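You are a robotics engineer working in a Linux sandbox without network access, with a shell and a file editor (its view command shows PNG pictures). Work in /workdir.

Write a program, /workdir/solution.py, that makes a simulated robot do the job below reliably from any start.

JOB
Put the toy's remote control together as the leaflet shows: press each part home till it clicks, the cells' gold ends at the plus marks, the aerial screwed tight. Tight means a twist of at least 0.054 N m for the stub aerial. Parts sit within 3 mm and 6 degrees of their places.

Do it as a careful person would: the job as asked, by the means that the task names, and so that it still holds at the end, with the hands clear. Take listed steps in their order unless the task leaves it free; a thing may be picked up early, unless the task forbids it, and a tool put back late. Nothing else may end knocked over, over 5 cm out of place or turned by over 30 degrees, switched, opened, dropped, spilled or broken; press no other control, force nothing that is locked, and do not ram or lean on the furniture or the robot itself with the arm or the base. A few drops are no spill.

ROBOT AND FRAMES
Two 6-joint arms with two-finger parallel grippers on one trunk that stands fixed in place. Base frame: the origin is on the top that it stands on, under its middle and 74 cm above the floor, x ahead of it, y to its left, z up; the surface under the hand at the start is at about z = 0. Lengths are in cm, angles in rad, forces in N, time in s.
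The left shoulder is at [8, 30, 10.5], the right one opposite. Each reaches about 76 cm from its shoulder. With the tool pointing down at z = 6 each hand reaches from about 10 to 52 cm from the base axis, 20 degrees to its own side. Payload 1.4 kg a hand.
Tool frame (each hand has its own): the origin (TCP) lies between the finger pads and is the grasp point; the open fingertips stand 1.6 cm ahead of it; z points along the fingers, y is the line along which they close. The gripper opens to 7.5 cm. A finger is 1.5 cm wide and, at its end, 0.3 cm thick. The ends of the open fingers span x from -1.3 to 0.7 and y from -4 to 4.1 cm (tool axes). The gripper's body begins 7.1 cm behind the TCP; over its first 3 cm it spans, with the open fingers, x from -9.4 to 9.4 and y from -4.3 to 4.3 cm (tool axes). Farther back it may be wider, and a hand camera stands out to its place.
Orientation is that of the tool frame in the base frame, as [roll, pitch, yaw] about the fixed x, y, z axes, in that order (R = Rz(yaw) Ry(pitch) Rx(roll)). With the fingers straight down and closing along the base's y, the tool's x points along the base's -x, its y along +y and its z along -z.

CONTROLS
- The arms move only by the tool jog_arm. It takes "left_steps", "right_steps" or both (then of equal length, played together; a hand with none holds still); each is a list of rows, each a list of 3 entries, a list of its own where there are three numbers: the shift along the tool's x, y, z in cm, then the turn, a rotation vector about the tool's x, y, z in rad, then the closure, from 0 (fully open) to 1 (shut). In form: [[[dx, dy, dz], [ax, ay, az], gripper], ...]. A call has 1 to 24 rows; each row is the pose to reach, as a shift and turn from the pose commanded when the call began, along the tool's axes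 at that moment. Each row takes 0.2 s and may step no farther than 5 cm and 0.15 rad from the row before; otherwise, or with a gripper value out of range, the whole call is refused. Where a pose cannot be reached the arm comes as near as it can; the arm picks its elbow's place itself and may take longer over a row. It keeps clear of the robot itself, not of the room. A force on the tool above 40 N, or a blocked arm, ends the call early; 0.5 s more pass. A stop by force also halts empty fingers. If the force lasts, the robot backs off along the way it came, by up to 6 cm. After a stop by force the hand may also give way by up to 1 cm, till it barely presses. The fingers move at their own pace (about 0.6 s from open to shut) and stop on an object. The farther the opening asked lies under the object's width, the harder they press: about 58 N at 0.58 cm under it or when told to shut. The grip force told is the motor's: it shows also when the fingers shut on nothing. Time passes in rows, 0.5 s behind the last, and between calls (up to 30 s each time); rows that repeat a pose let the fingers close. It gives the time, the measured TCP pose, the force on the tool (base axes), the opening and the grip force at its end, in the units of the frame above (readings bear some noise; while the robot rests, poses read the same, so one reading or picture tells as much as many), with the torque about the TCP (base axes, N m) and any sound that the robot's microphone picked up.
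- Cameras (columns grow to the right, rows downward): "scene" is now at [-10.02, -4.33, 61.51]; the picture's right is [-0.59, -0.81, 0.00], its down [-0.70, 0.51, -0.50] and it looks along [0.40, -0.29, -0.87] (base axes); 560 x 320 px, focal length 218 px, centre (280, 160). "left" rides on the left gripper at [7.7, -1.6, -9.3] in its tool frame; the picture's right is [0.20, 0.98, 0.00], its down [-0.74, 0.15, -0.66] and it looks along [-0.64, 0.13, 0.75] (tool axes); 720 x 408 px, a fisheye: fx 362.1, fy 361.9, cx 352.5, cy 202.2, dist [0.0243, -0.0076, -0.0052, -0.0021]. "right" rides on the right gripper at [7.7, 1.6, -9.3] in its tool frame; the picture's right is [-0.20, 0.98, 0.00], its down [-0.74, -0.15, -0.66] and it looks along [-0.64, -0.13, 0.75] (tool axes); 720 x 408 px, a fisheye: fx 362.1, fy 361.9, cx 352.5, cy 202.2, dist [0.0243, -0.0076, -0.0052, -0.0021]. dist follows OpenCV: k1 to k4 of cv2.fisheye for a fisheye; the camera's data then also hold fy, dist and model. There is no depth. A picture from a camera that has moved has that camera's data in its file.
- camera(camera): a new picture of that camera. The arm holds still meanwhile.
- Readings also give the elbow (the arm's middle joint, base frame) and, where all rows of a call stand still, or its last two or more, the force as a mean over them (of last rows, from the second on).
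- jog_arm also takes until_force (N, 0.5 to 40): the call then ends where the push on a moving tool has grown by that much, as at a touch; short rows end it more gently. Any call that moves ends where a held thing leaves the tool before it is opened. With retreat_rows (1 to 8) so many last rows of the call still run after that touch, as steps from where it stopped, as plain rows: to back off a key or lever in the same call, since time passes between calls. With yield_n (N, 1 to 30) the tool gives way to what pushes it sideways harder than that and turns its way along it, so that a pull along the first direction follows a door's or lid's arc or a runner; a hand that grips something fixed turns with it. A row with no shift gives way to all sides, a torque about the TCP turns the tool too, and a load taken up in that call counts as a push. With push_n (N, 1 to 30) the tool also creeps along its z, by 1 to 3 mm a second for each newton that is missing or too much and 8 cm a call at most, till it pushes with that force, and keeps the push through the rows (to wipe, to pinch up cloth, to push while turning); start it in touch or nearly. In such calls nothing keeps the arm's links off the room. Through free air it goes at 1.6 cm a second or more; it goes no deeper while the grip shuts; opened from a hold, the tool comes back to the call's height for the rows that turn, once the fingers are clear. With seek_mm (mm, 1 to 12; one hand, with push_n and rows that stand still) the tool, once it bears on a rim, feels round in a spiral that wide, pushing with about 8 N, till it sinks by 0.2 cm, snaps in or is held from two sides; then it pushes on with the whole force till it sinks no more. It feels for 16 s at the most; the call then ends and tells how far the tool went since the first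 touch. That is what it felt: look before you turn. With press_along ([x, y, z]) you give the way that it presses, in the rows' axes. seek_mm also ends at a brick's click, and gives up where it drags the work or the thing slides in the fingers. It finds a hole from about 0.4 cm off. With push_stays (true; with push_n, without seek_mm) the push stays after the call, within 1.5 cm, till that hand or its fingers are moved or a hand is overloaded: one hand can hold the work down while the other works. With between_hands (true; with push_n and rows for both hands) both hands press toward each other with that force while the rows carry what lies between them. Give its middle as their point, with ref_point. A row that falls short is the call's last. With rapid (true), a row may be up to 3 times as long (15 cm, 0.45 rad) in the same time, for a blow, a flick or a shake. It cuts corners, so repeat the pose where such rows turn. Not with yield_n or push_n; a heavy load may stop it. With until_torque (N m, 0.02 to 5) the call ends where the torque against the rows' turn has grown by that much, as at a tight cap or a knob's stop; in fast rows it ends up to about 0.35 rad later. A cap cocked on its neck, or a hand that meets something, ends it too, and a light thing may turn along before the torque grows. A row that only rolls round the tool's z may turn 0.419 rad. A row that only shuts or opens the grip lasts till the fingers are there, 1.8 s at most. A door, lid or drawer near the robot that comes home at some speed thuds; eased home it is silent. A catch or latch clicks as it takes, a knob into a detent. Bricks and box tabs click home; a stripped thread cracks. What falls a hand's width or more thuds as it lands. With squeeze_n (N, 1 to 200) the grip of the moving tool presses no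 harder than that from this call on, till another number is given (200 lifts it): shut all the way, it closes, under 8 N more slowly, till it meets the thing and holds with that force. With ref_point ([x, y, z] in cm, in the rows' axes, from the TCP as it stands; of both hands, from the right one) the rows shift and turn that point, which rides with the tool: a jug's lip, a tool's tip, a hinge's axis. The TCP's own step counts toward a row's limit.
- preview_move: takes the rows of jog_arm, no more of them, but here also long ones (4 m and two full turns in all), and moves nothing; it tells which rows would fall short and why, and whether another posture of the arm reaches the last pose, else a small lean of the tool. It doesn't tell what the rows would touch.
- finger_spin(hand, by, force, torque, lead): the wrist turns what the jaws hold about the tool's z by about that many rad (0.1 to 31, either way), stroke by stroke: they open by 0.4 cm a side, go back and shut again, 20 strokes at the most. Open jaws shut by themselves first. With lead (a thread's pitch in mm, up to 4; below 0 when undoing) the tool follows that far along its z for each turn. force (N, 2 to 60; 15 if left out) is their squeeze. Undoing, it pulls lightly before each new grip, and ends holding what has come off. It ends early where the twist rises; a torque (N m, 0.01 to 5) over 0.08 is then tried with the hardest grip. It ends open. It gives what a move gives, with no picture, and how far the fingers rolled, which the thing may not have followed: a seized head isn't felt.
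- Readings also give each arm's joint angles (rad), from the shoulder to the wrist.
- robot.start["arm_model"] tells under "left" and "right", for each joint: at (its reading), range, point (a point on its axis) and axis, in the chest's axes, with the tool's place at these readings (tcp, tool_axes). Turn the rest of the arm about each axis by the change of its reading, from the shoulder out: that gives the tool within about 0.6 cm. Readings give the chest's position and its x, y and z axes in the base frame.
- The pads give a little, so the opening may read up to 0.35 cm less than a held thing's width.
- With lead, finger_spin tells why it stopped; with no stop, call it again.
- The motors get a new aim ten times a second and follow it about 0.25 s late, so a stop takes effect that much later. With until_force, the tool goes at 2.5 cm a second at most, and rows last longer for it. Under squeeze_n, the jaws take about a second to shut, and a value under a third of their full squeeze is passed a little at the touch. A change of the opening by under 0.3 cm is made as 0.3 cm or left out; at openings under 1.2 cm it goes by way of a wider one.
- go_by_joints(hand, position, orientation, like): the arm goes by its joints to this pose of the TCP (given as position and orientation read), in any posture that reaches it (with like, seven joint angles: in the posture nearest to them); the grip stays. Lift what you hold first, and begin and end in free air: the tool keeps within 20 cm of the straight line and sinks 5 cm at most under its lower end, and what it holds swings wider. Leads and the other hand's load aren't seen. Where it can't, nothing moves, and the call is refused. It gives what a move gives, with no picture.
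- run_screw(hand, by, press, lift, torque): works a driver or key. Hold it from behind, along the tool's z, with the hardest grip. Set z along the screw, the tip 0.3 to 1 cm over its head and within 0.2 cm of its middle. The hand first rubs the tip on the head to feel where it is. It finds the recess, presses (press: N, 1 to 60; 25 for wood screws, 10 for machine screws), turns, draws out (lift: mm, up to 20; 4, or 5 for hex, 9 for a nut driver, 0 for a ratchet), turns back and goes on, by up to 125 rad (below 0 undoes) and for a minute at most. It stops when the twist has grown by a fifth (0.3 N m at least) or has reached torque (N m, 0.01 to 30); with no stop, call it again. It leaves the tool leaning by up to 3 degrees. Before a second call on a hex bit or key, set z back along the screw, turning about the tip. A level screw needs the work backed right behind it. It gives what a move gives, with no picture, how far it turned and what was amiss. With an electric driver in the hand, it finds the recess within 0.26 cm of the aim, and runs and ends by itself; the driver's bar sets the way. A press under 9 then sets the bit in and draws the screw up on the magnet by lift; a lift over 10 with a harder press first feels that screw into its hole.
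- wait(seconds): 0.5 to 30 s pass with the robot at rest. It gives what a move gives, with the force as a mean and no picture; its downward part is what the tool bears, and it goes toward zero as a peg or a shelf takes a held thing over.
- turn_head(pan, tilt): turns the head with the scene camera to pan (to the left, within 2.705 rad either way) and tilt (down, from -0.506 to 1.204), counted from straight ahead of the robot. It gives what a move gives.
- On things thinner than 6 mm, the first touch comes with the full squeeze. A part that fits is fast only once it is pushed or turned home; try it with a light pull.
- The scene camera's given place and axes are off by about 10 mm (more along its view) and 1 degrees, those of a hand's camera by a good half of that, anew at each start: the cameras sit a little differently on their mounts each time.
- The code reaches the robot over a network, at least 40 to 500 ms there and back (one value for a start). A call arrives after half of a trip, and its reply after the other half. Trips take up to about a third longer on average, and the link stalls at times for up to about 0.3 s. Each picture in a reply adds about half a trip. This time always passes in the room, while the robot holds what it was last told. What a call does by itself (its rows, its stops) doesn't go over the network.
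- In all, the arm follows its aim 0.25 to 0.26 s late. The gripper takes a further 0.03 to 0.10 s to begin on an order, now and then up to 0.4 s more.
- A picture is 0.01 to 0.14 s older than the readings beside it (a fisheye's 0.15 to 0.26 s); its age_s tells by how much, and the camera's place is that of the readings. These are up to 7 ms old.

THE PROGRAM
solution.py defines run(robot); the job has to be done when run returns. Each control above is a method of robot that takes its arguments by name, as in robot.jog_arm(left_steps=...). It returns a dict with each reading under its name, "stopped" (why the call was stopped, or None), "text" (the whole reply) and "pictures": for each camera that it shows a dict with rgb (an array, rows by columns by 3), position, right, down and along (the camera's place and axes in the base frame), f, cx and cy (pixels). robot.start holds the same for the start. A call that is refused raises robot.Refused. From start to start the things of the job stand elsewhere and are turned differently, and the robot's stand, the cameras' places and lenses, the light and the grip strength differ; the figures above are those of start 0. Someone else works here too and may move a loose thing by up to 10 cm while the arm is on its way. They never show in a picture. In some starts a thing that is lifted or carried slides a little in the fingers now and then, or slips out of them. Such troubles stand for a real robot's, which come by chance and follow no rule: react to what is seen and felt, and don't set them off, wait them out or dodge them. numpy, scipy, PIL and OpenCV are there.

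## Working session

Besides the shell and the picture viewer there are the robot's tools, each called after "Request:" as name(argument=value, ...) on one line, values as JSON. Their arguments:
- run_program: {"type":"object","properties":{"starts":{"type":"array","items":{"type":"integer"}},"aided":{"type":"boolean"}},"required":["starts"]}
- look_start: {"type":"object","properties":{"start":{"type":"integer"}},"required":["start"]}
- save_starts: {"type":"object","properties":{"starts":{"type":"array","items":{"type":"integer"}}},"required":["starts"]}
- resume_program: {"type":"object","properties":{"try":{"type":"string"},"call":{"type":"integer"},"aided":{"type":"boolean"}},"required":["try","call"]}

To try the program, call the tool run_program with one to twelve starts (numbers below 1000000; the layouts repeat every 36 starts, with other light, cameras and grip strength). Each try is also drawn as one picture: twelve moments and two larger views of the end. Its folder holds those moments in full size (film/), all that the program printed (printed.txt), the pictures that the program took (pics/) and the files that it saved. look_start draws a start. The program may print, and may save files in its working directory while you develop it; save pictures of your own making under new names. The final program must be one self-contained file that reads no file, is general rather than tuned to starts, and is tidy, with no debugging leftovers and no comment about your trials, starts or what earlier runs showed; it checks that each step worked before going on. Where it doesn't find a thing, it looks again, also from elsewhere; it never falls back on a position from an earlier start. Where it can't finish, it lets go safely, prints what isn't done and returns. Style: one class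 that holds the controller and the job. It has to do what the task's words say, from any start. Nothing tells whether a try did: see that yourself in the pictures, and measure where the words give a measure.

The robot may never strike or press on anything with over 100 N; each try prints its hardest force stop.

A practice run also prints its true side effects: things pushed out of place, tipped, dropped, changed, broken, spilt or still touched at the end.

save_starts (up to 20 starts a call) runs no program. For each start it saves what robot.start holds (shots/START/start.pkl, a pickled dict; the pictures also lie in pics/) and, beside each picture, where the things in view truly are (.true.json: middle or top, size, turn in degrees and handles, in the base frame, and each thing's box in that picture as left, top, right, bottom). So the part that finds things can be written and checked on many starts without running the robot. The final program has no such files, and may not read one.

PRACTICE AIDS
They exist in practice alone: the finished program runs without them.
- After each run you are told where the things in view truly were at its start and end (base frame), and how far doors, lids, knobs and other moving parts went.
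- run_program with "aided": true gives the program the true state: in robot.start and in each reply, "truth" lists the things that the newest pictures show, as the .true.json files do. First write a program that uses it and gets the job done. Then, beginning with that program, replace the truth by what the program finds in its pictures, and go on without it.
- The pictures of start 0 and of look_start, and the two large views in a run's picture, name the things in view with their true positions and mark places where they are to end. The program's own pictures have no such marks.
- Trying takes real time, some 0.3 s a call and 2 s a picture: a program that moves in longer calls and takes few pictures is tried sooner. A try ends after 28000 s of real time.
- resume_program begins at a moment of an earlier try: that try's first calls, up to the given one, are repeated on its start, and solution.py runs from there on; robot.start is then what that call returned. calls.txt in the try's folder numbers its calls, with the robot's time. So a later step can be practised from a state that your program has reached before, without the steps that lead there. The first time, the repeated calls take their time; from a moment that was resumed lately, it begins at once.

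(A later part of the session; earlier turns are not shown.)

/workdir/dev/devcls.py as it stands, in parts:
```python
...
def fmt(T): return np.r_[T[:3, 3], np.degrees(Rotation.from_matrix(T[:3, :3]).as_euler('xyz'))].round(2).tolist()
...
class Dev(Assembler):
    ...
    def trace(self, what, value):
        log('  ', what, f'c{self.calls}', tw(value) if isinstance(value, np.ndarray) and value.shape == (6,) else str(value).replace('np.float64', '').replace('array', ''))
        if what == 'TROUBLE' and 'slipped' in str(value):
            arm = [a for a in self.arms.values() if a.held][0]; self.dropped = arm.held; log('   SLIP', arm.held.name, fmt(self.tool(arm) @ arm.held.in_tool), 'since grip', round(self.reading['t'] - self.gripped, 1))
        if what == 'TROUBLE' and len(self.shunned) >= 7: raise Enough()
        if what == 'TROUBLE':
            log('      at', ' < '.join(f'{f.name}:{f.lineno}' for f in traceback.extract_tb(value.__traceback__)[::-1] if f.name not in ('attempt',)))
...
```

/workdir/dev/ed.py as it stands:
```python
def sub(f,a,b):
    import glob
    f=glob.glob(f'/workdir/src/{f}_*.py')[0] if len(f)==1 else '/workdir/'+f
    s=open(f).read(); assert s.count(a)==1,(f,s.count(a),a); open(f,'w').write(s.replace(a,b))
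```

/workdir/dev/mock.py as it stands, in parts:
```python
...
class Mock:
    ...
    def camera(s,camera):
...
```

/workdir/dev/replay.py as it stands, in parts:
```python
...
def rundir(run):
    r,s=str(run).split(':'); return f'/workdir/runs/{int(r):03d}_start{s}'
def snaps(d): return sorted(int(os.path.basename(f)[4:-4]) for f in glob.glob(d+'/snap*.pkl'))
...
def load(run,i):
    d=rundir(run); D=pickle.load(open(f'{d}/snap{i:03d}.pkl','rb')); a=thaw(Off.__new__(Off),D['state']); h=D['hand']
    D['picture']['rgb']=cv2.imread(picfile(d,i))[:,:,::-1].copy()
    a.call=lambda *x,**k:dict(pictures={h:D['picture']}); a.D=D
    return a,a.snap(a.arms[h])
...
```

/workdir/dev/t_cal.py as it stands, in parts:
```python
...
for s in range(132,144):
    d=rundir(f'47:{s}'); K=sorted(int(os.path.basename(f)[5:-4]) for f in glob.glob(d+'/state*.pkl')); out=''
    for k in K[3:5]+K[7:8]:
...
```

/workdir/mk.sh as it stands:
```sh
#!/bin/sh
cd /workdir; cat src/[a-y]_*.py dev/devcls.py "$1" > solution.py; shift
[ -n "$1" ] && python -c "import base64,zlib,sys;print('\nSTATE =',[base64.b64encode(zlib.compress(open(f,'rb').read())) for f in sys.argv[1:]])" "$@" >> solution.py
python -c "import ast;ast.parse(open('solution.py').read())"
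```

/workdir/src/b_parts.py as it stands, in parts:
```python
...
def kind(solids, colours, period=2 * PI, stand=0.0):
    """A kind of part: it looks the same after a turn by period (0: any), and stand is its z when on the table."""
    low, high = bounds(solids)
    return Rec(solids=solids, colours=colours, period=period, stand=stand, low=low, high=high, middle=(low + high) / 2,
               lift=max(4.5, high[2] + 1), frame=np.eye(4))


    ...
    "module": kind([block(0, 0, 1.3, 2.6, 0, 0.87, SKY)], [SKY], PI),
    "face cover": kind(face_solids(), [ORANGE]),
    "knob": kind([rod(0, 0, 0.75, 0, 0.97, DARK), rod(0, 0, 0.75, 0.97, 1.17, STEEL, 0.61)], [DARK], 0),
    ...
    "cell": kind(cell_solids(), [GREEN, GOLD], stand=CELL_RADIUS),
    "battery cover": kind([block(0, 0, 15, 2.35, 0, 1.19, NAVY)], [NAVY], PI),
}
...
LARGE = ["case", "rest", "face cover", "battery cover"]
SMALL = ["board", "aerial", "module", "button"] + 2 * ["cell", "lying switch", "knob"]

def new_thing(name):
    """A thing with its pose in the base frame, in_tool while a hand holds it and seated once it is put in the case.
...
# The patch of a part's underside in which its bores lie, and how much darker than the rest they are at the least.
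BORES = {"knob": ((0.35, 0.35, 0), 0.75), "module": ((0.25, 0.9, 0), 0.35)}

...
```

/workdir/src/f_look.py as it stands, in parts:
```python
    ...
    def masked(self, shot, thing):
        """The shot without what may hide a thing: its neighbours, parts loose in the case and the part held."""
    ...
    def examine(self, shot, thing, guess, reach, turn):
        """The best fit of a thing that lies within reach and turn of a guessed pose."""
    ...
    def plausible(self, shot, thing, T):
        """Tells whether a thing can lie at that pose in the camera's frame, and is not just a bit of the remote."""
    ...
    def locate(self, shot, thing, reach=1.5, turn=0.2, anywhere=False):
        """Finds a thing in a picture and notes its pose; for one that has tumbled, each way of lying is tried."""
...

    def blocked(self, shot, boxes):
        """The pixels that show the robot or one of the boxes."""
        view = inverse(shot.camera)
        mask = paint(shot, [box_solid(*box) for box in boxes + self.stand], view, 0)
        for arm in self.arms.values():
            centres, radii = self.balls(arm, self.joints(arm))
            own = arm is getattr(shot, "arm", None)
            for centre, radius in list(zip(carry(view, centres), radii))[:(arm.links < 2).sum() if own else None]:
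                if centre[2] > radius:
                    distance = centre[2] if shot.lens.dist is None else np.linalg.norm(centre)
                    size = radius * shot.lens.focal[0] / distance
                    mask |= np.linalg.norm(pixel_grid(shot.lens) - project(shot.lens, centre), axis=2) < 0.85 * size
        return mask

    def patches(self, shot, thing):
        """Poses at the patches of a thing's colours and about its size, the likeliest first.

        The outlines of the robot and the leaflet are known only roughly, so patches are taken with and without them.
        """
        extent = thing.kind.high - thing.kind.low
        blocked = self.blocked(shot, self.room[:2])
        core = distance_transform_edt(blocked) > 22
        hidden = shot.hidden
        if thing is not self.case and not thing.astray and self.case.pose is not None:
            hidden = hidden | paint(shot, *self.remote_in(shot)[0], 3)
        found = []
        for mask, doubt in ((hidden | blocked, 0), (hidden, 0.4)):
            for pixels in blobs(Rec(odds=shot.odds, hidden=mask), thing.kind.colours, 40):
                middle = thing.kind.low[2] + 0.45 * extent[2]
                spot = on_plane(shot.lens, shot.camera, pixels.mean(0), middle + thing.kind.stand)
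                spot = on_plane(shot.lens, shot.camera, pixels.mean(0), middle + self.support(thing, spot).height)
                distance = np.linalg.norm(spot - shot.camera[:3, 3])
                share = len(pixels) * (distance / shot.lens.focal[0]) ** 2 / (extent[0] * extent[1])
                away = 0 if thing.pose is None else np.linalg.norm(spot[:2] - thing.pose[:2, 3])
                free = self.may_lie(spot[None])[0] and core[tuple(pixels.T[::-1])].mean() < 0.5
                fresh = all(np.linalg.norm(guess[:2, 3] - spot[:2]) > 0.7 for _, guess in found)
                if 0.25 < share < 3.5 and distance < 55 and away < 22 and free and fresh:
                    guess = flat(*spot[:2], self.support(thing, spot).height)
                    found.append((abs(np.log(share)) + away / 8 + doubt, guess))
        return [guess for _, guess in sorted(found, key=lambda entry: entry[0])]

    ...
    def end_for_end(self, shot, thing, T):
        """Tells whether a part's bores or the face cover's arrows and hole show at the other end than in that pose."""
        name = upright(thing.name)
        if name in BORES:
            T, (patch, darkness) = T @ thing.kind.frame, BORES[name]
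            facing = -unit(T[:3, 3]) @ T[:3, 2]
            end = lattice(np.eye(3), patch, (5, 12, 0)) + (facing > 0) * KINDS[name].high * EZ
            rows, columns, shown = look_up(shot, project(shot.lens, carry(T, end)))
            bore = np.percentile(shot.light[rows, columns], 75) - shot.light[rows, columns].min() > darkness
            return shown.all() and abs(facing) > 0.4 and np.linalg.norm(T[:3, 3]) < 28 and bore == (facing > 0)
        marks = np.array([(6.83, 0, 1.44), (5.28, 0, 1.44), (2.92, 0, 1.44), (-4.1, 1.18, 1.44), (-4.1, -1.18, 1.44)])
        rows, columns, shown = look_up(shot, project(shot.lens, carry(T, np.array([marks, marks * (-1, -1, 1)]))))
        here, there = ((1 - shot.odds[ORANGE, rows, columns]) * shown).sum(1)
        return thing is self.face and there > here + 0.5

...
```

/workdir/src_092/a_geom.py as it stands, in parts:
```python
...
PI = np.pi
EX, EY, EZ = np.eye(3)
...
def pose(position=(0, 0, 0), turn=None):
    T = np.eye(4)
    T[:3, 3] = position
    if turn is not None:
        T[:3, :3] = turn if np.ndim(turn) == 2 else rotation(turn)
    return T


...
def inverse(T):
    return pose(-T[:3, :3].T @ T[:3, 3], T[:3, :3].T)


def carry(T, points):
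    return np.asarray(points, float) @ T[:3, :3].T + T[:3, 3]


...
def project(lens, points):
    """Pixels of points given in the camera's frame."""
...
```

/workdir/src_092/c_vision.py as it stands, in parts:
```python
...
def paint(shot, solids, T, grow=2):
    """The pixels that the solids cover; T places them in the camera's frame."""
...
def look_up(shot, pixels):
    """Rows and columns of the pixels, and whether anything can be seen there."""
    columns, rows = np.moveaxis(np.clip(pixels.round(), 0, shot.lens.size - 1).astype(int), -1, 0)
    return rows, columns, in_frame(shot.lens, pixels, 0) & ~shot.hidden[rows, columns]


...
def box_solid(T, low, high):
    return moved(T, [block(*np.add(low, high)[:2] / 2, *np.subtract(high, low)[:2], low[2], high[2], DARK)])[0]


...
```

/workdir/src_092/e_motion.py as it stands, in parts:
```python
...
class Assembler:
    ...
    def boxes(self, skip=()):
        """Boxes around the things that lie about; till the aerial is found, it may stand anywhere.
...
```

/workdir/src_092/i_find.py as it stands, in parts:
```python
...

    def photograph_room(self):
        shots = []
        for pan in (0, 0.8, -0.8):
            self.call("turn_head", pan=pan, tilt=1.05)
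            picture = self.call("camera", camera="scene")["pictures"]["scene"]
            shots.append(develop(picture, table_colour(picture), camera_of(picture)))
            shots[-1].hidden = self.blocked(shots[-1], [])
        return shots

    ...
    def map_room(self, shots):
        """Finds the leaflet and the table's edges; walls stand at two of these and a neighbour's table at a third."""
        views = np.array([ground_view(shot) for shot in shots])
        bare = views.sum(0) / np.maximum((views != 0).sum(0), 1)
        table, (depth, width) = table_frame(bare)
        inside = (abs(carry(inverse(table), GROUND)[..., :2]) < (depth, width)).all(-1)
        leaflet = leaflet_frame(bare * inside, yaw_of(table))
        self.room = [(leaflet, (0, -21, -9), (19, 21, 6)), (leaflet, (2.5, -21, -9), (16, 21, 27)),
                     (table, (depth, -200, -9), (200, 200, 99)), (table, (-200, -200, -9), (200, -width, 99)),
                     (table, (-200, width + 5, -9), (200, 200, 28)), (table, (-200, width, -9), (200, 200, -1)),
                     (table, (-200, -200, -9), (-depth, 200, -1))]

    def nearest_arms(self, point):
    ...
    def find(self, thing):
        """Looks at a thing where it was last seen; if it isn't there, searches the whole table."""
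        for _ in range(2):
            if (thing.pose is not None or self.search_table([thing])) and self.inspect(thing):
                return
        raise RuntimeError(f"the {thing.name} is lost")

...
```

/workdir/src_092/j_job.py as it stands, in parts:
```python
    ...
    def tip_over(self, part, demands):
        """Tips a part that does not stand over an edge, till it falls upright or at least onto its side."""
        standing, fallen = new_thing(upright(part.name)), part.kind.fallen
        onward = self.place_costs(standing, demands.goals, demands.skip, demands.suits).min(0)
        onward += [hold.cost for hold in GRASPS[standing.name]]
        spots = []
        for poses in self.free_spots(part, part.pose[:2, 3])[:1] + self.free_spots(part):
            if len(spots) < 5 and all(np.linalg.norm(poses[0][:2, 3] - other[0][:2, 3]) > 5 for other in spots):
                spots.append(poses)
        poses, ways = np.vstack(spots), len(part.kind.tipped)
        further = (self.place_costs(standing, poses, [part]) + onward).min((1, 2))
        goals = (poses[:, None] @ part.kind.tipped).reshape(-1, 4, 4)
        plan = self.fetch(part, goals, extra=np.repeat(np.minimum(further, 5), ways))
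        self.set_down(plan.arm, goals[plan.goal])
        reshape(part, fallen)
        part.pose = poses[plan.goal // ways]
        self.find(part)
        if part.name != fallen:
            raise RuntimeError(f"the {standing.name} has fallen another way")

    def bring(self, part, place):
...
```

```bash
cd /workdir; export OMP_NUM_THREADS=1; cat > /tmp/e.py <<'EOF'
exec(open('dev/ed.py').read())
sub('b', "((0.25, 0.9, 0), 0.35)", "((0.25, 0.9, 0), 0.5)")
sub('f', "        if name in BORES:\n", "        if name in BORES and (thing.handled or thing.tumbled or thing.name != name):\n")
sub('f', '''        blocked = self.blocked(shot, self.room[:2])
        core''', '''        blocked = self.blocked(shot, leaflet_boxes(self.room[0][0], 0.0))
        core''')
sub('i', '''        self.room = [(leaflet, (0, -21, -9), (19, 21, 6)), (leaflet, (2.5, -21, -9), (16, 21, 27)),
                     (table, (depth, -200, -9), (200, 200, 99)), (table, (-200, -200, -9), (200, -width, 99)),
                     (table, (-200, width + 5, -9), (200, 200, 28)), (table, (-200, width, -9), (200, 200, -1)),
                     (table, (-200, -200, -9), (-depth, 200, -1))]
''', '''        self.room = [*leaflet_boxes(leaflet),
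                     (table, (depth, -200, -9), (200, 200, 99)), (table, (-200, -200, -9), (200, -width, 99)),
                     (table, (-200, width + 5, -9), (200, 200, 28)), (table, (-200, width, -9), (200, 200, -1)),
                     (table, (-200, -200, -9), (-depth, 200, -1))]

    def allow_for(self, part):
        """Lets the hand come closer to the leaflet than otherwise, if the part lies at its foot."""
        foot = self.room[0][0]
        x, y, _ = carry(inverse(foot), part.pose[:3, 3])
        self.room[:2] = leaflet_boxes(foot, x + 2.4 if -3 < x < 2 and abs(y) < 24 else None)
''')
sub('j', '''        self.find(part)
        demands = self.demands(place)
''', '''        self.find(part)
        self.allow_for(part)
        demands = self.demands(place)
''')
s=open('src/c_vision.py').read()
s=s.rstrip('\n')+'''


def leaflet_boxes(foot, setback=None):
    """Two boxes around the leaflet, a tent of card: roomy ones, or such as follow its slanted face, set back a bit."""
    if setback is None:
        return [(foot, (0, -21, -9), (19, 21, 6)), (foot, (2.5, -21, -9), (16, 21, 27))]
    return [(foot, (0, -21, -9), (19, 21, -1)), (foot @ pose(turn=0.35 * EY), (setback, -21, 0), (18, 21, 28.5))]
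'''
open('src/c_vision.py','w').write(s)
EOF
python /tmp/e.py
cat > /tmp/l.py <<'EOF'
exec(open('/workdir/dev/replay.py').read())
for i in [i for i in snaps(rundir('92:276')) if 386<i<590]:
    a,shot=load('92:276',i); b=[t for t in a.things if 'button' in t.name][0]
    p=carry(inverse(shot.camera),(48.7,-16.7,0.9)); r,c,shown=look_up(shot,project(shot.lens,p))
    if not shown or p[2]<0: continue
    b.pose=None
    res=a.locate(shot,b,anywhere=True)
    print(i,round(np.linalg.norm(p)),(r,c),b.tumbled,b.name,None if res is None else (round(res.quality,2),round(res.score,2),fmt(b.pose)[:3]), a.blocked(shot,a.room[:2])[r,c])
EOF
python /tmp/l.py | sed 's/np.float64//g;s/np.int64//g'
```

```text
388 49 ((256), (226)) True lying button None True
392 41 ((213), (195)) True lying button None True
398 33 ((99), (461)) True lying button None True
400 54 ((238), (138)) True lying button None True
402 57 ((270), (113)) True lying button None True
408 34 ((138), (385)) True lying button None True
410 33 ((155), (238)) True lying button None True
424 41 ((230), (178)) True lying button None True
426 51 ((212), (68)) True lying button None True
432 38 ((27), (24)) True lying button None True
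434 29 ((164), (262)) True lying button None True
436 40 ((272), (476)) True lying button None True
438 57 ((260), (680)) True lying button None True
444 23 ((51), (285)) True lying button None True
446 56 ((341), (316)) True lying button None True
450 38 ((248), (558)) True lying button None True
454 28 ((158), (360)) True lying button None True
456 75 ((268), (543)) True lying button None True
471 34 ((227), (494)) True lying button None True
474 42 ((336), (375)) True lying button None True
477 48 ((156), (711)) True lying button None True
479 30 ((220), (472)) True lying button None True
485 49 ((290), (67)) True lying button None True
487 23 ((0), (525)) True lying button None True
491 65 ((312), (56)) True lying button None True
497 26 ((192), (374)) True lying button None True
501 33 ((284), (358)) True lying button None True
509 21 ((49), (404)) True lying button None True
544 46 ((353), (316)) True lying button None True
547 47 ((198), (141)) True lying button None True
551 35 ((140), (179)) True lying button None True
553 44 ((112), (638)) True lying button None True
555 36 ((159), (420)) True lying button None True
557 34 ((139), (287)) True lying button None True
559 47 ((150), (93)) True lying button None True
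561 36 ((103), (556)) True lying button None True
568 35 ((122), (487)) True lying button None True
570 36 ((37), (641)) True lying button None True
572 32 ((17), (63)) True lying button None True
575 52 ((231), (87)) True lying button None True
577 42 ((252), (208)) True lying button None True
583 38 ((41), (28)) True lying button None True
585 30 ((182), (279)) True lying button None True
587 42 ((273), (524)) True lying button None True
589 25 ((57), (290)) True button ((0.89), (0.76), [48.45, -16.63, 0.21]) True
```

```bash
cd /workdir; export OMP_NUM_THREADS=1; grep -n "self.blocked(" src/*.py; cat > /tmp/e.py <<'EOF'
exec(open('dev/ed.py').read())
sub('f', "self.blocked(shot, leaflet_boxes(self.room[0][0], 0.0))", "self.blocked(shot)")
sub('f', '''    def blocked(self, shot, boxes):
        """The pixels that show the robot or one of the boxes."""
        view = inverse(shot.camera)
        mask = paint(shot, [box_solid(*box) for box in boxes + self.stand], view, 0)
''', '''    def blocked(self, shot):
        """The pixels that show the robot or, once the room is mapped, the leaflet."""
        view, leaflet = inverse(shot.camera), leaflet_boxes(self.room[0][0], 0.0)[1:] if self.room else []
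        mask = paint(shot, [box_solid(*box) for box in leaflet + self.stand], view, 0)
''')
sub('i', "self.blocked(shots[-1], [])", "self.blocked(shots[-1])")
sub('i', "self.blocked(shot, self.room[:2])", "self.blocked(shot)")
sub('i', '''    def photograph_room(self):
        shots = []
''', '''    def photograph_room(self):
        shots, self.room = [], []
''')
EOF
python /tmp/e.py; sed -i 's/a.blocked(shot,a.room\[:2\])/a.blocked(shot)/' /tmp/l.py; python /tmp/l.py | sed 's/np.float64//g;s/np.int64//g' | head -30
```

```text
src/f_look.py:215:        blocked = self.blocked(shot, leaflet_boxes(self.room[0][0], 0.0))
src/i_find.py:10:            shots[-1].hidden = self.blocked(shots[-1], [])
src/i_find.py:87:                    shot.hidden |= self.blocked(shot, self.room[:2])
388 49 ((256), (226)) True button ((0.84), (0.59), [48.11, -16.35, -0.1]) True
392 41 ((213), (195)) True lying button ((0.8), (0.67), [48.19, -16.6, 0.09]) False
398 33 ((99), (461)) True lying button ((0.88), (0.76), [48.52, -16.75, -0.14]) False
400 54 ((238), (138)) True button ((0.75), (0.54), [48.39, -15.51, -0.08]) False
402 57 ((270), (113)) True lying button None True
408 34 ((138), (385)) True lying button ((0.84), (0.77), [48.38, -16.56, -0.01]) False
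410 33 ((155), (238)) True lying button ((0.9), (0.75), [48.33, -16.41, -0.08]) False
424 41 ((230), (178)) True button ((0.86), (0.64), [48.57, -17.14, -0.14]) True
426 51 ((212), (68)) True button ((0.73), (0.59), [47.78, -16.46, -0.1]) True
432 38 ((27), (24)) True button ((0.85), (0.67), [48.64, -16.6, -0.18]) False
434 29 ((164), (262)) True lying button ((0.88), (0.74), [48.57, -16.76, -0.02]) False
436 40 ((272), (476)) True button ((0.77), (0.7), [48.3, -17.1, -0.1]) False
438 57 ((260), (680)) True lying button None True
444 23 ((51), (285)) True button ((0.86), (0.76), [48.52, -16.65, -0.0]) False
446 56 ((341), (316)) True lying button None True
450 38 ((248), (558)) True button ((0.85), (0.68), [48.6, -16.58, -0.29]) False
454 28 ((158), (360)) True button ((0.85), (0.72), [48.65, -16.52, -0.21]) False
456 75 ((268), (543)) True lying button None True
471 34 ((227), (494)) True button ((0.88), (0.69), [48.55, -16.76, -0.24]) False
474 42 ((336), (375)) True button ((0.82), (0.67), [48.45, -16.49, -0.16]) True
477 48 ((156), (711)) True button ((0.63), (0.63), [49.07, -17.24, -0.09]) True
479 30 ((220), (472)) True button ((0.85), (0.73), [48.57, -16.59, -0.22]) True
485 49 ((290), (67)) True button ((0.84), (0.64), [48.23, -16.63, -0.14]) True
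487 23 ((0), (525)) True button ((0.84), (0.76), [48.61, -16.82, -0.11]) True
491 65 ((312), (56)) True lying button None True
497 26 ((192), (374)) True lying button ((0.9), (0.77), [48.61, -16.54, 0.04]) False
501 33 ((284), (358)) True button ((0.82), (0.74), [48.69, -16.75, -0.22]) True
509 21 ((49), (404)) True button ((0.93), (0.79), [48.55, -16.52, 0.06]) False
544 46 ((353), (316)) True button ((0.79), (0.59), [48.16, -16.48, -0.18]) True
547 47 ((198), (141)) True button ((0.85), (0.64), [48.46, -16.59, -0.09]) True
```

```bash
cd /workdir; export OMP_NUM_THREADS=1; cat > /tmp/l.py <<'EOF'
exec(open('/workdir/dev/replay.py').read())
import time
dirs=sorted(glob.glob('runs/092_start*')+glob.glob('runs/089_start*')+glob.glob('runs/084_start*'))[int(sys.argv[1])::2]
n=m=0; t0=time.time()
for d in dirs:
  run=d[5:8]+':'+d.split('start')[1]
  S=snaps(d); end=sorted(int(os.path.basename(f)[5:-4]) for f in glob.glob(d+'/state*.pkl'))[4]
  for i in [i for i in S if i<end]:
    a,shot=load(run,i); foot=a.room[0][0]; n+=1
    if not a.blocked(shot).any(): continue
    for name in ['case','rest','face cover','battery cover','board','aerial','module','button','cell','lying switch','knob']:
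        t=new_thing(name); view=a.masked(shot,t)
        G=a.patches(view,t)[:4]
        for g in G:
            x,y,_=carry(inverse(foot),g[:3,3])
            if x>-3 and abs(y)<26:
                m+=1
                r=a.examine(view,t,g,0.6+(t.kind.high-t.kind.low).max()/4,PI)
                if r.merit>1.0 and r.quality>0.5 and a.plausible(shot,t,r.pose): print(run,i,name,round(x,1),round(y,1),round(r.quality,2),round(r.score,2),r.count,round(r.trust,2),fmt(shot.camera@r.pose)[:3],flush=True)
  if time.time()-t0>400: break
print(n,m,d)
EOF
(python /tmp/l.py 0 > /tmp/o0 & python /tmp/l.py 1 > /tmp/o1; wait); cat /tmp/o0 /tmp/o1 | head -70
```

```text
084:240 38 battery cover 1.8 -16.9 0.67 0.61 73 1.07 [55.86, -45.98, -0.93]
084:246 12 battery cover -1.6 -6.5 0.95 0.86 171 1.67 [47.54, -27.68, 0.03]
084:246 12 battery cover -2.6 -5.9 0.95 0.86 171 1.67 [47.54, -27.68, 0.03]
084:248 16 battery cover 1.5 -12.6 0.76 0.73 71 1.23 [56.15, -21.01, 0.45]
084:248 19 battery cover 1.5 -10.8 0.72 0.79 92 1.3 [56.32, -18.94, 0.22]
084:248 23 lying switch 0.8 22.4 0.61 0.72 25 0.83 [51.76, 14.0, 0.01]
084:248 28 battery cover 0.1 -13.3 0.52 0.57 56 0.87 [56.4, -24.43, -0.75]
084:248 49 lying switch 1.5 20.6 0.68 0.66 34 0.93 [52.15, 14.08, 0.03]
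089:264 12 battery cover 0.1 -15.2 0.76 0.76 98 1.31 [47.92, -23.92, -0.82]
089:268 14 knob -0.7 7.4 0.81 0.6 28 0.92 [51.8, -0.51, -0.94]
089:270 12 cell -2.9 7.1 0.67 0.43 31 0.74 [48.49, -2.38, 0.32]
089:270 16 cell -2.6 5.1 0.77 0.64 44 1.06 [48.66, -4.45, 0.03]
089:270 18 cell -2.9 4.9 0.87 0.67 57 1.22 [47.66, -4.8, 0.26]
089:270 40 cell -2.9 7.7 0.84 0.5 69 1.1 [47.41, -3.59, 0.3]
089:270 42 cell -2.9 7.9 0.91 0.72 65 1.33 [47.47, -3.72, 0.22]
222 230 runs/089_start270
084:249 25 battery cover 1.0 -7.5 0.81 0.79 87 1.36 [52.76, -23.07, 1.34]
084:249 32 battery cover 1.7 -8.8 0.52 0.76 75 1.07 [55.4, -21.74, -0.0]
089:265 14 battery cover -0.6 -18.0 0.8 0.66 37 1.04 [51.99, 15.3, -0.45]
089:265 24 lying switch 4.1 -22.3 0.8 0.74 53 1.2 [53.38, 5.89, 0.28]
089:267 16 battery cover -2.9 1.0 0.89 0.79 83 1.43 [42.17, -15.96, -0.02]
089:269 37 lying switch 1.6 19.7 0.62 0.7 33 0.91 [47.93, 26.41, -0.07]
221 227 runs/089_start269
```

```bash
cd /workdir; export OMP_NUM_THREADS=1; cat > /tmp/e.py <<'EOF'
exec(open('dev/ed.py').read())
sub('f', '''    def blocked(self, shot):
        """The pixels that show the robot or, once the room is mapped, the leaflet."""
        view, leaflet = inverse(shot.camera), leaflet_boxes(self.room[0][0], 0.0)[1:] if self.room else []
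        mask = paint(shot, [box_solid(*box) for box in leaflet + self.stand], view, 0)
''', '''    def blocked(self, shot, boxes):
        """The pixels that show the robot or one of the boxes."""
        view = inverse(shot.camera)
        mask = paint(shot, [box_solid(*box) for box in boxes + self.stand], view, 0)
''')
sub('f', '''        The outlines of the robot and the leaflet are known only roughly, so patches are taken with and without them.
        """
        extent = thing.kind.high - thing.kind.low
        blocked = self.blocked(shot)
''', '''        The outlines of the robot and the leaflet are known only roughly, so patches are taken with and without them.
        The leaflet's drawings look like parts, so the table at its foot counts only after a step has gone wrong twice.
        """
        extent, foot = thing.kind.high - thing.kind.low, self.room[0][0]
        blocked = self.blocked(shot, leaflet_boxes(foot, 0.0)[1:] if len(self.shunned) > 1 else leaflet_boxes(foot))
''')
sub('i', "self.blocked(shots[-1])", "self.blocked(shots[-1], [])")
sub('i', "self.blocked(shot)", "self.blocked(shot, self.room[:2])")
sub('i', '''        shots, self.room = [], []
''', '''        shots = []
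''')
sub('i', '''        """Lets the hand come closer to the leaflet than otherwise, if the part lies at its foot."""
''', '''        """Lets the hand come closer to the leaflet, if the part lies at its foot and the step has gone wrong."""
''')
sub('i', "x + 2.4 if -3 < x < 2 and abs(y) < 24 else None", "x + 2.4 if self.shunned and -3 < x < 2 and abs(y) < 24 else None")
EOF
python /tmp/e.py; python - <<'EOF'
import pickle
for run,i in (('092_start276',591),('092_start278',388)):
    st=pickle.load(open(f'runs/{run}/snap{i}.pkl','rb'))['state']; pickle.dump(st,open(f'/tmp/s{run[-3:]}.pkl','wb')); print(len(st['shunned']), st['step'])
EOF
cat dev/none.py dev/stop6.py; sed -n 380,392p runs/092_start278/calls.txt; grep -n "stop_after\|skipping" dev/devcls.py | cut -c1-60
```

```text
2 8
1 9

_run = run
def run(robot): _run(robot, 6)
380 650.5 s jog_arm
381 652.0 s jog_arm
382 655.2 s jog_arm
383 656.4 s jog_arm
384 657.4 s jog_arm
385 661.0 s jog_arm
386 661.2 s camera
387 665.4 s jog_arm
388 665.5 s camera
389 669.0 s jog_arm
390 669.2 s camera
391 674.1 s jog_arm
392 678.3 s jog_arm
35:    resumed = False; limit = 1900; calls = 0; dropped = N
118:            if self.step > self.stop_after or self.resum
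121:        if self.skipping: self.skipping -= 1; return
123:        if self.step > self.stop_after: return
134:    d = thaw(Dev.__new__(Dev), min([pickle.loads(zlib.de
136:def run(robot, stop_after=99):
137:    d = make(robot); d.stop_after = stop_after
```

```bash
cd /workdir; cat > dev/x.py <<'EOF'

_run = run
def run(robot): _run(robot, 9)
EOF
./mk.sh dev/x.py /tmp/s278.pkl
```

```text
(no output)
```

Request:
resume_program(try="092_start278", call=388, aided=true)

```text
start 278: the program ran to its end; ended at 798 s after 92 calls; force stops 0; side effects: none; picture: runs/093_start278/film.png
truly, at the start (base frame, cm): remote control case middle [17.0, -45.0, 1.7], turned 96.0 degrees; horn button middle [30.5, -26.3, 0.9], turned 165.0 degrees; battery cell middle [27.6, -3.8, 1.3], turned -28.0 degrees; battery cell middle [10.6, 0.3, 0.7], turned 114.0 degrees; circuit board middle [37.0, -2.6, 2.0], turned -95.0 degrees; lever switch middle [13.3, -21.9, 1.0], turned -88.0 degrees; lever switch middle [43.2, -36.4, 1.0], turned 113.0 degrees; radio module middle [37.4, -35.7, 0.5], turned -3.0 degrees; face cover middle [25.6, -65.0, 0.7], turned -97.0 degrees; lever knob middle [27.5, -19.1, 0.6], turned 7.0 degrees; stub aerial middle [30.3, -8.8, 4.2], turned -95.0 degrees; battery cover middle [23.1, -23.3, 0.6], turned 91.0 degrees; remote control leaflet middle [61.1, -22.7, 13.3], turned -89.0 degrees; core pin holder middle [31.0, 51.5, 1.0], turned -90.0 degrees; parts rest middle [33.7, -3.3, 0.8], turned -95.0 degrees; mould leaflet middle [52.4, 72.0, 13.3], turned -90.0 degrees
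truly, at the end (base frame, cm): remote control case middle [18.0, 0.2, 1.7], turned -91.0 degrees; horn button middle [19.2, 0.1, 2.2], turned 139.0 degrees; battery cell middle [27.3, -3.9, 1.3], turned -29.0 degrees; battery cell middle [10.6, 0.3, 0.7], turned 114.0 degrees; circuit board middle [19.2, 0.1, 1.7], turned -91.0 degrees; lever switch middle [19.2, -4.0, 2.7], turned -91.0 degrees; lever switch middle [19.2, 4.2, 2.7], turned -92.0 degrees; radio module middle [19.2, 2.0, 1.8], turned 89.0 degrees; face cover middle [25.6, -65.0, 0.7], turned -97.0 degrees; lever knob middle [27.5, -19.1, 0.6], turned 7.0 degrees; stub aerial middle [30.3, -8.8, 4.2], turned -95.0 degrees; battery cover middle [23.1, -23.3, 0.6], turned 91.0 degrees; parts rest middle [33.7, -3.3, 0.8], turned -95.0 degrees; remote control leaflet middle [61.1, -22.7, 13.3], turned -89.0 degrees
```

```bash
cd /workdir; grep -v "^ loc.*\(case\|rest\|cover\)\|press c\|miss c" runs/093_start278/log.txt | cut -c1-170 | head -70
```

```text
STEP 9 module CHECKPOINT 388
 loc 390 r lying module q0.93 s0.78 n93 [40.53, -24.65, -0.26, -0.12, -0.4, 20.78] e0.4 3.0s
   plan c390 ('lying module', 'right', (0.4), (0.0), ([28., 10.]))
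 loc 393 r lying module q0.94 s0.77 n101 [40.39, -24.48, -0.12, -0.38, -0.7, 21.01] e0.2 0.1s
 loc 396 r lying module q0.95 s0.83 n114 [40.41, -24.43, -0.17, -0.06, -0.98, 21.14] e0.1 0.1s
   touch c398 24.35 22.54 0.29 -179.18 12.49 -68.21 F 0.5 -0.4 2.7 o 4.2
   floor c398 0.0072791298623773315
   grip c403 2.53 50.8 [-0.4, -0.1, -0.5]
   hold c403 [0.0, -0.12, -0.03] [-0.1, -0.2, -0.2]
   touch c410 -10.28 9.98 0.08 -0.58 -0.12 150.19 F 1.1 0.6 3.0 o 2.53
 loc 415 l lying module q0.93 s0.60 n73 [27.82, 10.1, 0.05, -0.12, 0.49, 59.77] e0.3 0.1s
   plan c415 ('lying module', 'left', (0.0), (0.0), None)
 loc 418 l lying module q0.94 s0.81 n101 [27.89, 10.1, -0.22, 0.04, 1.18, 59.8] e0.3 0.1s
 loc 421 l lying module q0.95 s0.84 n116 [27.8, 10.01, -0.13, -0.12, 1.04, 60.25] e0.4 0.1s
   touch c423 -10.22 9.8 0.27 179.07 35.8 150.23 F -0.4 -0.1 2.8 o 4.25
   floor c423 0.13045978063995567
   grip c429 2.52 50.5 [-0.5, 0.6, 1.0]
   hold c429 [0.01, -0.09, -0.06] [-0.2, 0.0, 0.3]
   touch c434 -11.0 9.86 0.18 -1.51 -49.55 -178.51 F 0.7 -0.5 3.4 o 2.52
 loc 439 l module q0.88 s0.75 n93 [28.21, 9.65, -0.06, -0.11, 0.48, 90.28] e0.2 0.1s
   plan c439 ('module', 'left', (0.0), (0.0), None)
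 loc 442 l module q0.95 s0.78 n121 [28.1, 9.72, 0.02, 0.29, 0.77, 89.78] e0.2 0.1s
 loc 447 l module q0.93 s0.81 n115 [28.11, 9.75, -0.01, -0.07, 0.96, 90.04] e0.2 0.1s
   touch c450 -9.7 10.09 -0.11 178.98 1.74 -179.36 F -0.1 -0.6 2.3 o 4.22
   floor c450 0.014443964281255939
   grip c456 2.53 51.4 [-0.7, 0.2, -0.7]
   hold c456 [-0.07, 0.09, -0.08] [0.0, 0.3, -0.1]
 held 459 module () q0.85 s0.83 n63 d [-0.03, -0.0, -0.04] [-0.1, 1.1, 0.2] open 2.53
 held 461 module () q0.69 s0.75 n51 d [-0.01, 0.04, -0.01] [0.0, -1.0, 0.1] open 2.53
 held 463 module () q0.53 s0.79 n41 d [0.01, -0.02, 0.01] [0.1, -0.2, -0.4] open 2.53
 held 465 module () q0.59 s0.78 n47 d [-0.01, 0.06, 0.0] [-0.0, -0.1, 0.2] open 2.53
 held 467 module () q0.55 s0.79 n42 d [0.0, -0.01, 0.01] [0.1, 0.1, -0.2] open 2.53
   touch c469 -1.82 1.18 1.31 0.0 0.38 179.81 F 0.6 -1.6 4.1 o 2.53
 held 470 module () q0.58 s0.87 n48 d [-0.05, -0.02, -0.01] [-0.2, -1.0, 0.3] open 2.53
   TAP c470 -1.78 1.15 1.34 -0.41 1.19 179.54 F 0.6 -1.6 4.1 o 2.53
      truth [([-1.92, 1.17, 1.9], [1.5, 2.4], -180, 1)]
   !! c474 None ['heard: snap']
DONE module calls 91 cpu 11 t 796 [([-1.82, 1.17, 1.8], [1.4, 2.3], -180, 0)]
END 480
```

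```bash
cd /workdir && ls && cat final.sh mk.sh && wc -l src/*.py && cat dev/x.py dev/none.py
```

```text
clean_061.py
clean_085.py
dev
final.sh
mk.sh
pics
runs
shots
solution.py
src
src_042
src_045
src_047
src_048
src_061
src_072
src_078
src_081
src_084
src_092
start0
#!/bin/sh
# builds the clean solution.py from src
cd /workdir
cat src/[a-y]_*.py | grep -v '^ *self\.trace(' | python -c "
import sys,re
s=sys.stdin.read()
s=s.replace('except RuntimeError as trouble:\n                self.free_hands()','except RuntimeError:\n                self.free_hands()')
s=re.sub(r'\n{4,}','\n\n\n',s)
assert 'trace' not in s
open('solution.py','w').write(s)"
python -c "import ast;ast.parse(open('solution.py').read())"
awk 'length>120' solution.py | wc -l; wc -l solution.py
#!/bin/sh
cd /workdir; cat src/[a-y]_*.py dev/devcls.py "$1" > solution.py; shift
[ -n "$1" ] && python -c "import base64,zlib,sys;print('\nSTATE =',[base64.b64encode(zlib.compress(open(f,'rb').read())) for f in sys.argv[1:]])" "$@" >> solution.py
python -c "import ast;ast.parse(open('solution.py').read())"
   229 src/a_geom.py
   244 src/b_parts.py
   244 src/c_vision.py
   208 src/d_arm.py
   263 src/e_motion.py
   331 src/f_look.py
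   142 src/g_plan.py
   457 src/h_handle.py
   168 src/i_find.py
   279 src/j_job.py
  2565 total

_run = run
def run(robot): _run(robot, 9)
```

```bash
cd /workdir && grep -n -i -E "pins|not where|home|step|fail" runs/092_start281/log.txt | head -70; echo ----; grep -n -i -E "pins|not where|home|step|fail" runs/092_start285/log.txt | head -60
```

```text
1:STEP 0 calibrate_camera CHECKPOINT 0
3:STEP 1 calibrate_camera CHECKPOINT 1
5:STEP 2 survey CHECKPOINT 2
34:STEP 3 take_stock CHECKPOINT 47
73:STEP 4 settle_case CHECKPOINT 63
87:STEP 5 board CHECKPOINT 95
123:STEP 6 switch CHECKPOINT 129
175:STEP 7 switch CHECKPOINT 207
219:STEP 8 button CHECKPOINT 267
260:STEP 9 module CHECKPOINT 308
298:STEP 10 face cover CHECKPOINT 352
336:STEP 11 knob CHECKPOINT 392
383:STEP 12 knob CHECKPOINT 433
417:STEP 13 aerial CHECKPOINT 468
539:   TROUBLE c571 the aerial does not go onto its pins
668:   TROUBLE c687 the aerial does not go onto its pins
817:STEP 14 cell CHECKPOINT 1021
861:   TROUBLE c1081 the case is not where it was
883:   TROUBLE c1121 the cell does not sit home
896:   TROUBLE c1141 the cell does not sit home
952:STEP 15 cell CHECKPOINT 1223
1012:STEP 16 battery cover CHECKPOINT 1328
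----
1:STEP 0 calibrate_camera CHECKPOINT 0
3:STEP 1 calibrate_camera CHECKPOINT 1
5:STEP 2 survey CHECKPOINT 2
24:STEP 3 take_stock CHECKPOINT 37
68:STEP 4 settle_case CHECKPOINT 51
81:STEP 5 board CHECKPOINT 80
126:STEP 6 switch CHECKPOINT 123
176:STEP 7 switch CHECKPOINT 213
222:STEP 8 button CHECKPOINT 273
261:STEP 9 module CHECKPOINT 311
397:STEP 10 face cover CHECKPOINT 417
439:STEP 11 knob CHECKPOINT 458
482:STEP 12 knob CHECKPOINT 501
529:STEP 13 aerial CHECKPOINT 545
651:   TROUBLE c1048 the case is not where it was
662:STEP 14 cell CHECKPOINT 1080
726:STEP 15 cell CHECKPOINT 1152
772:STEP 16 battery cover CHECKPOINT 1202
```

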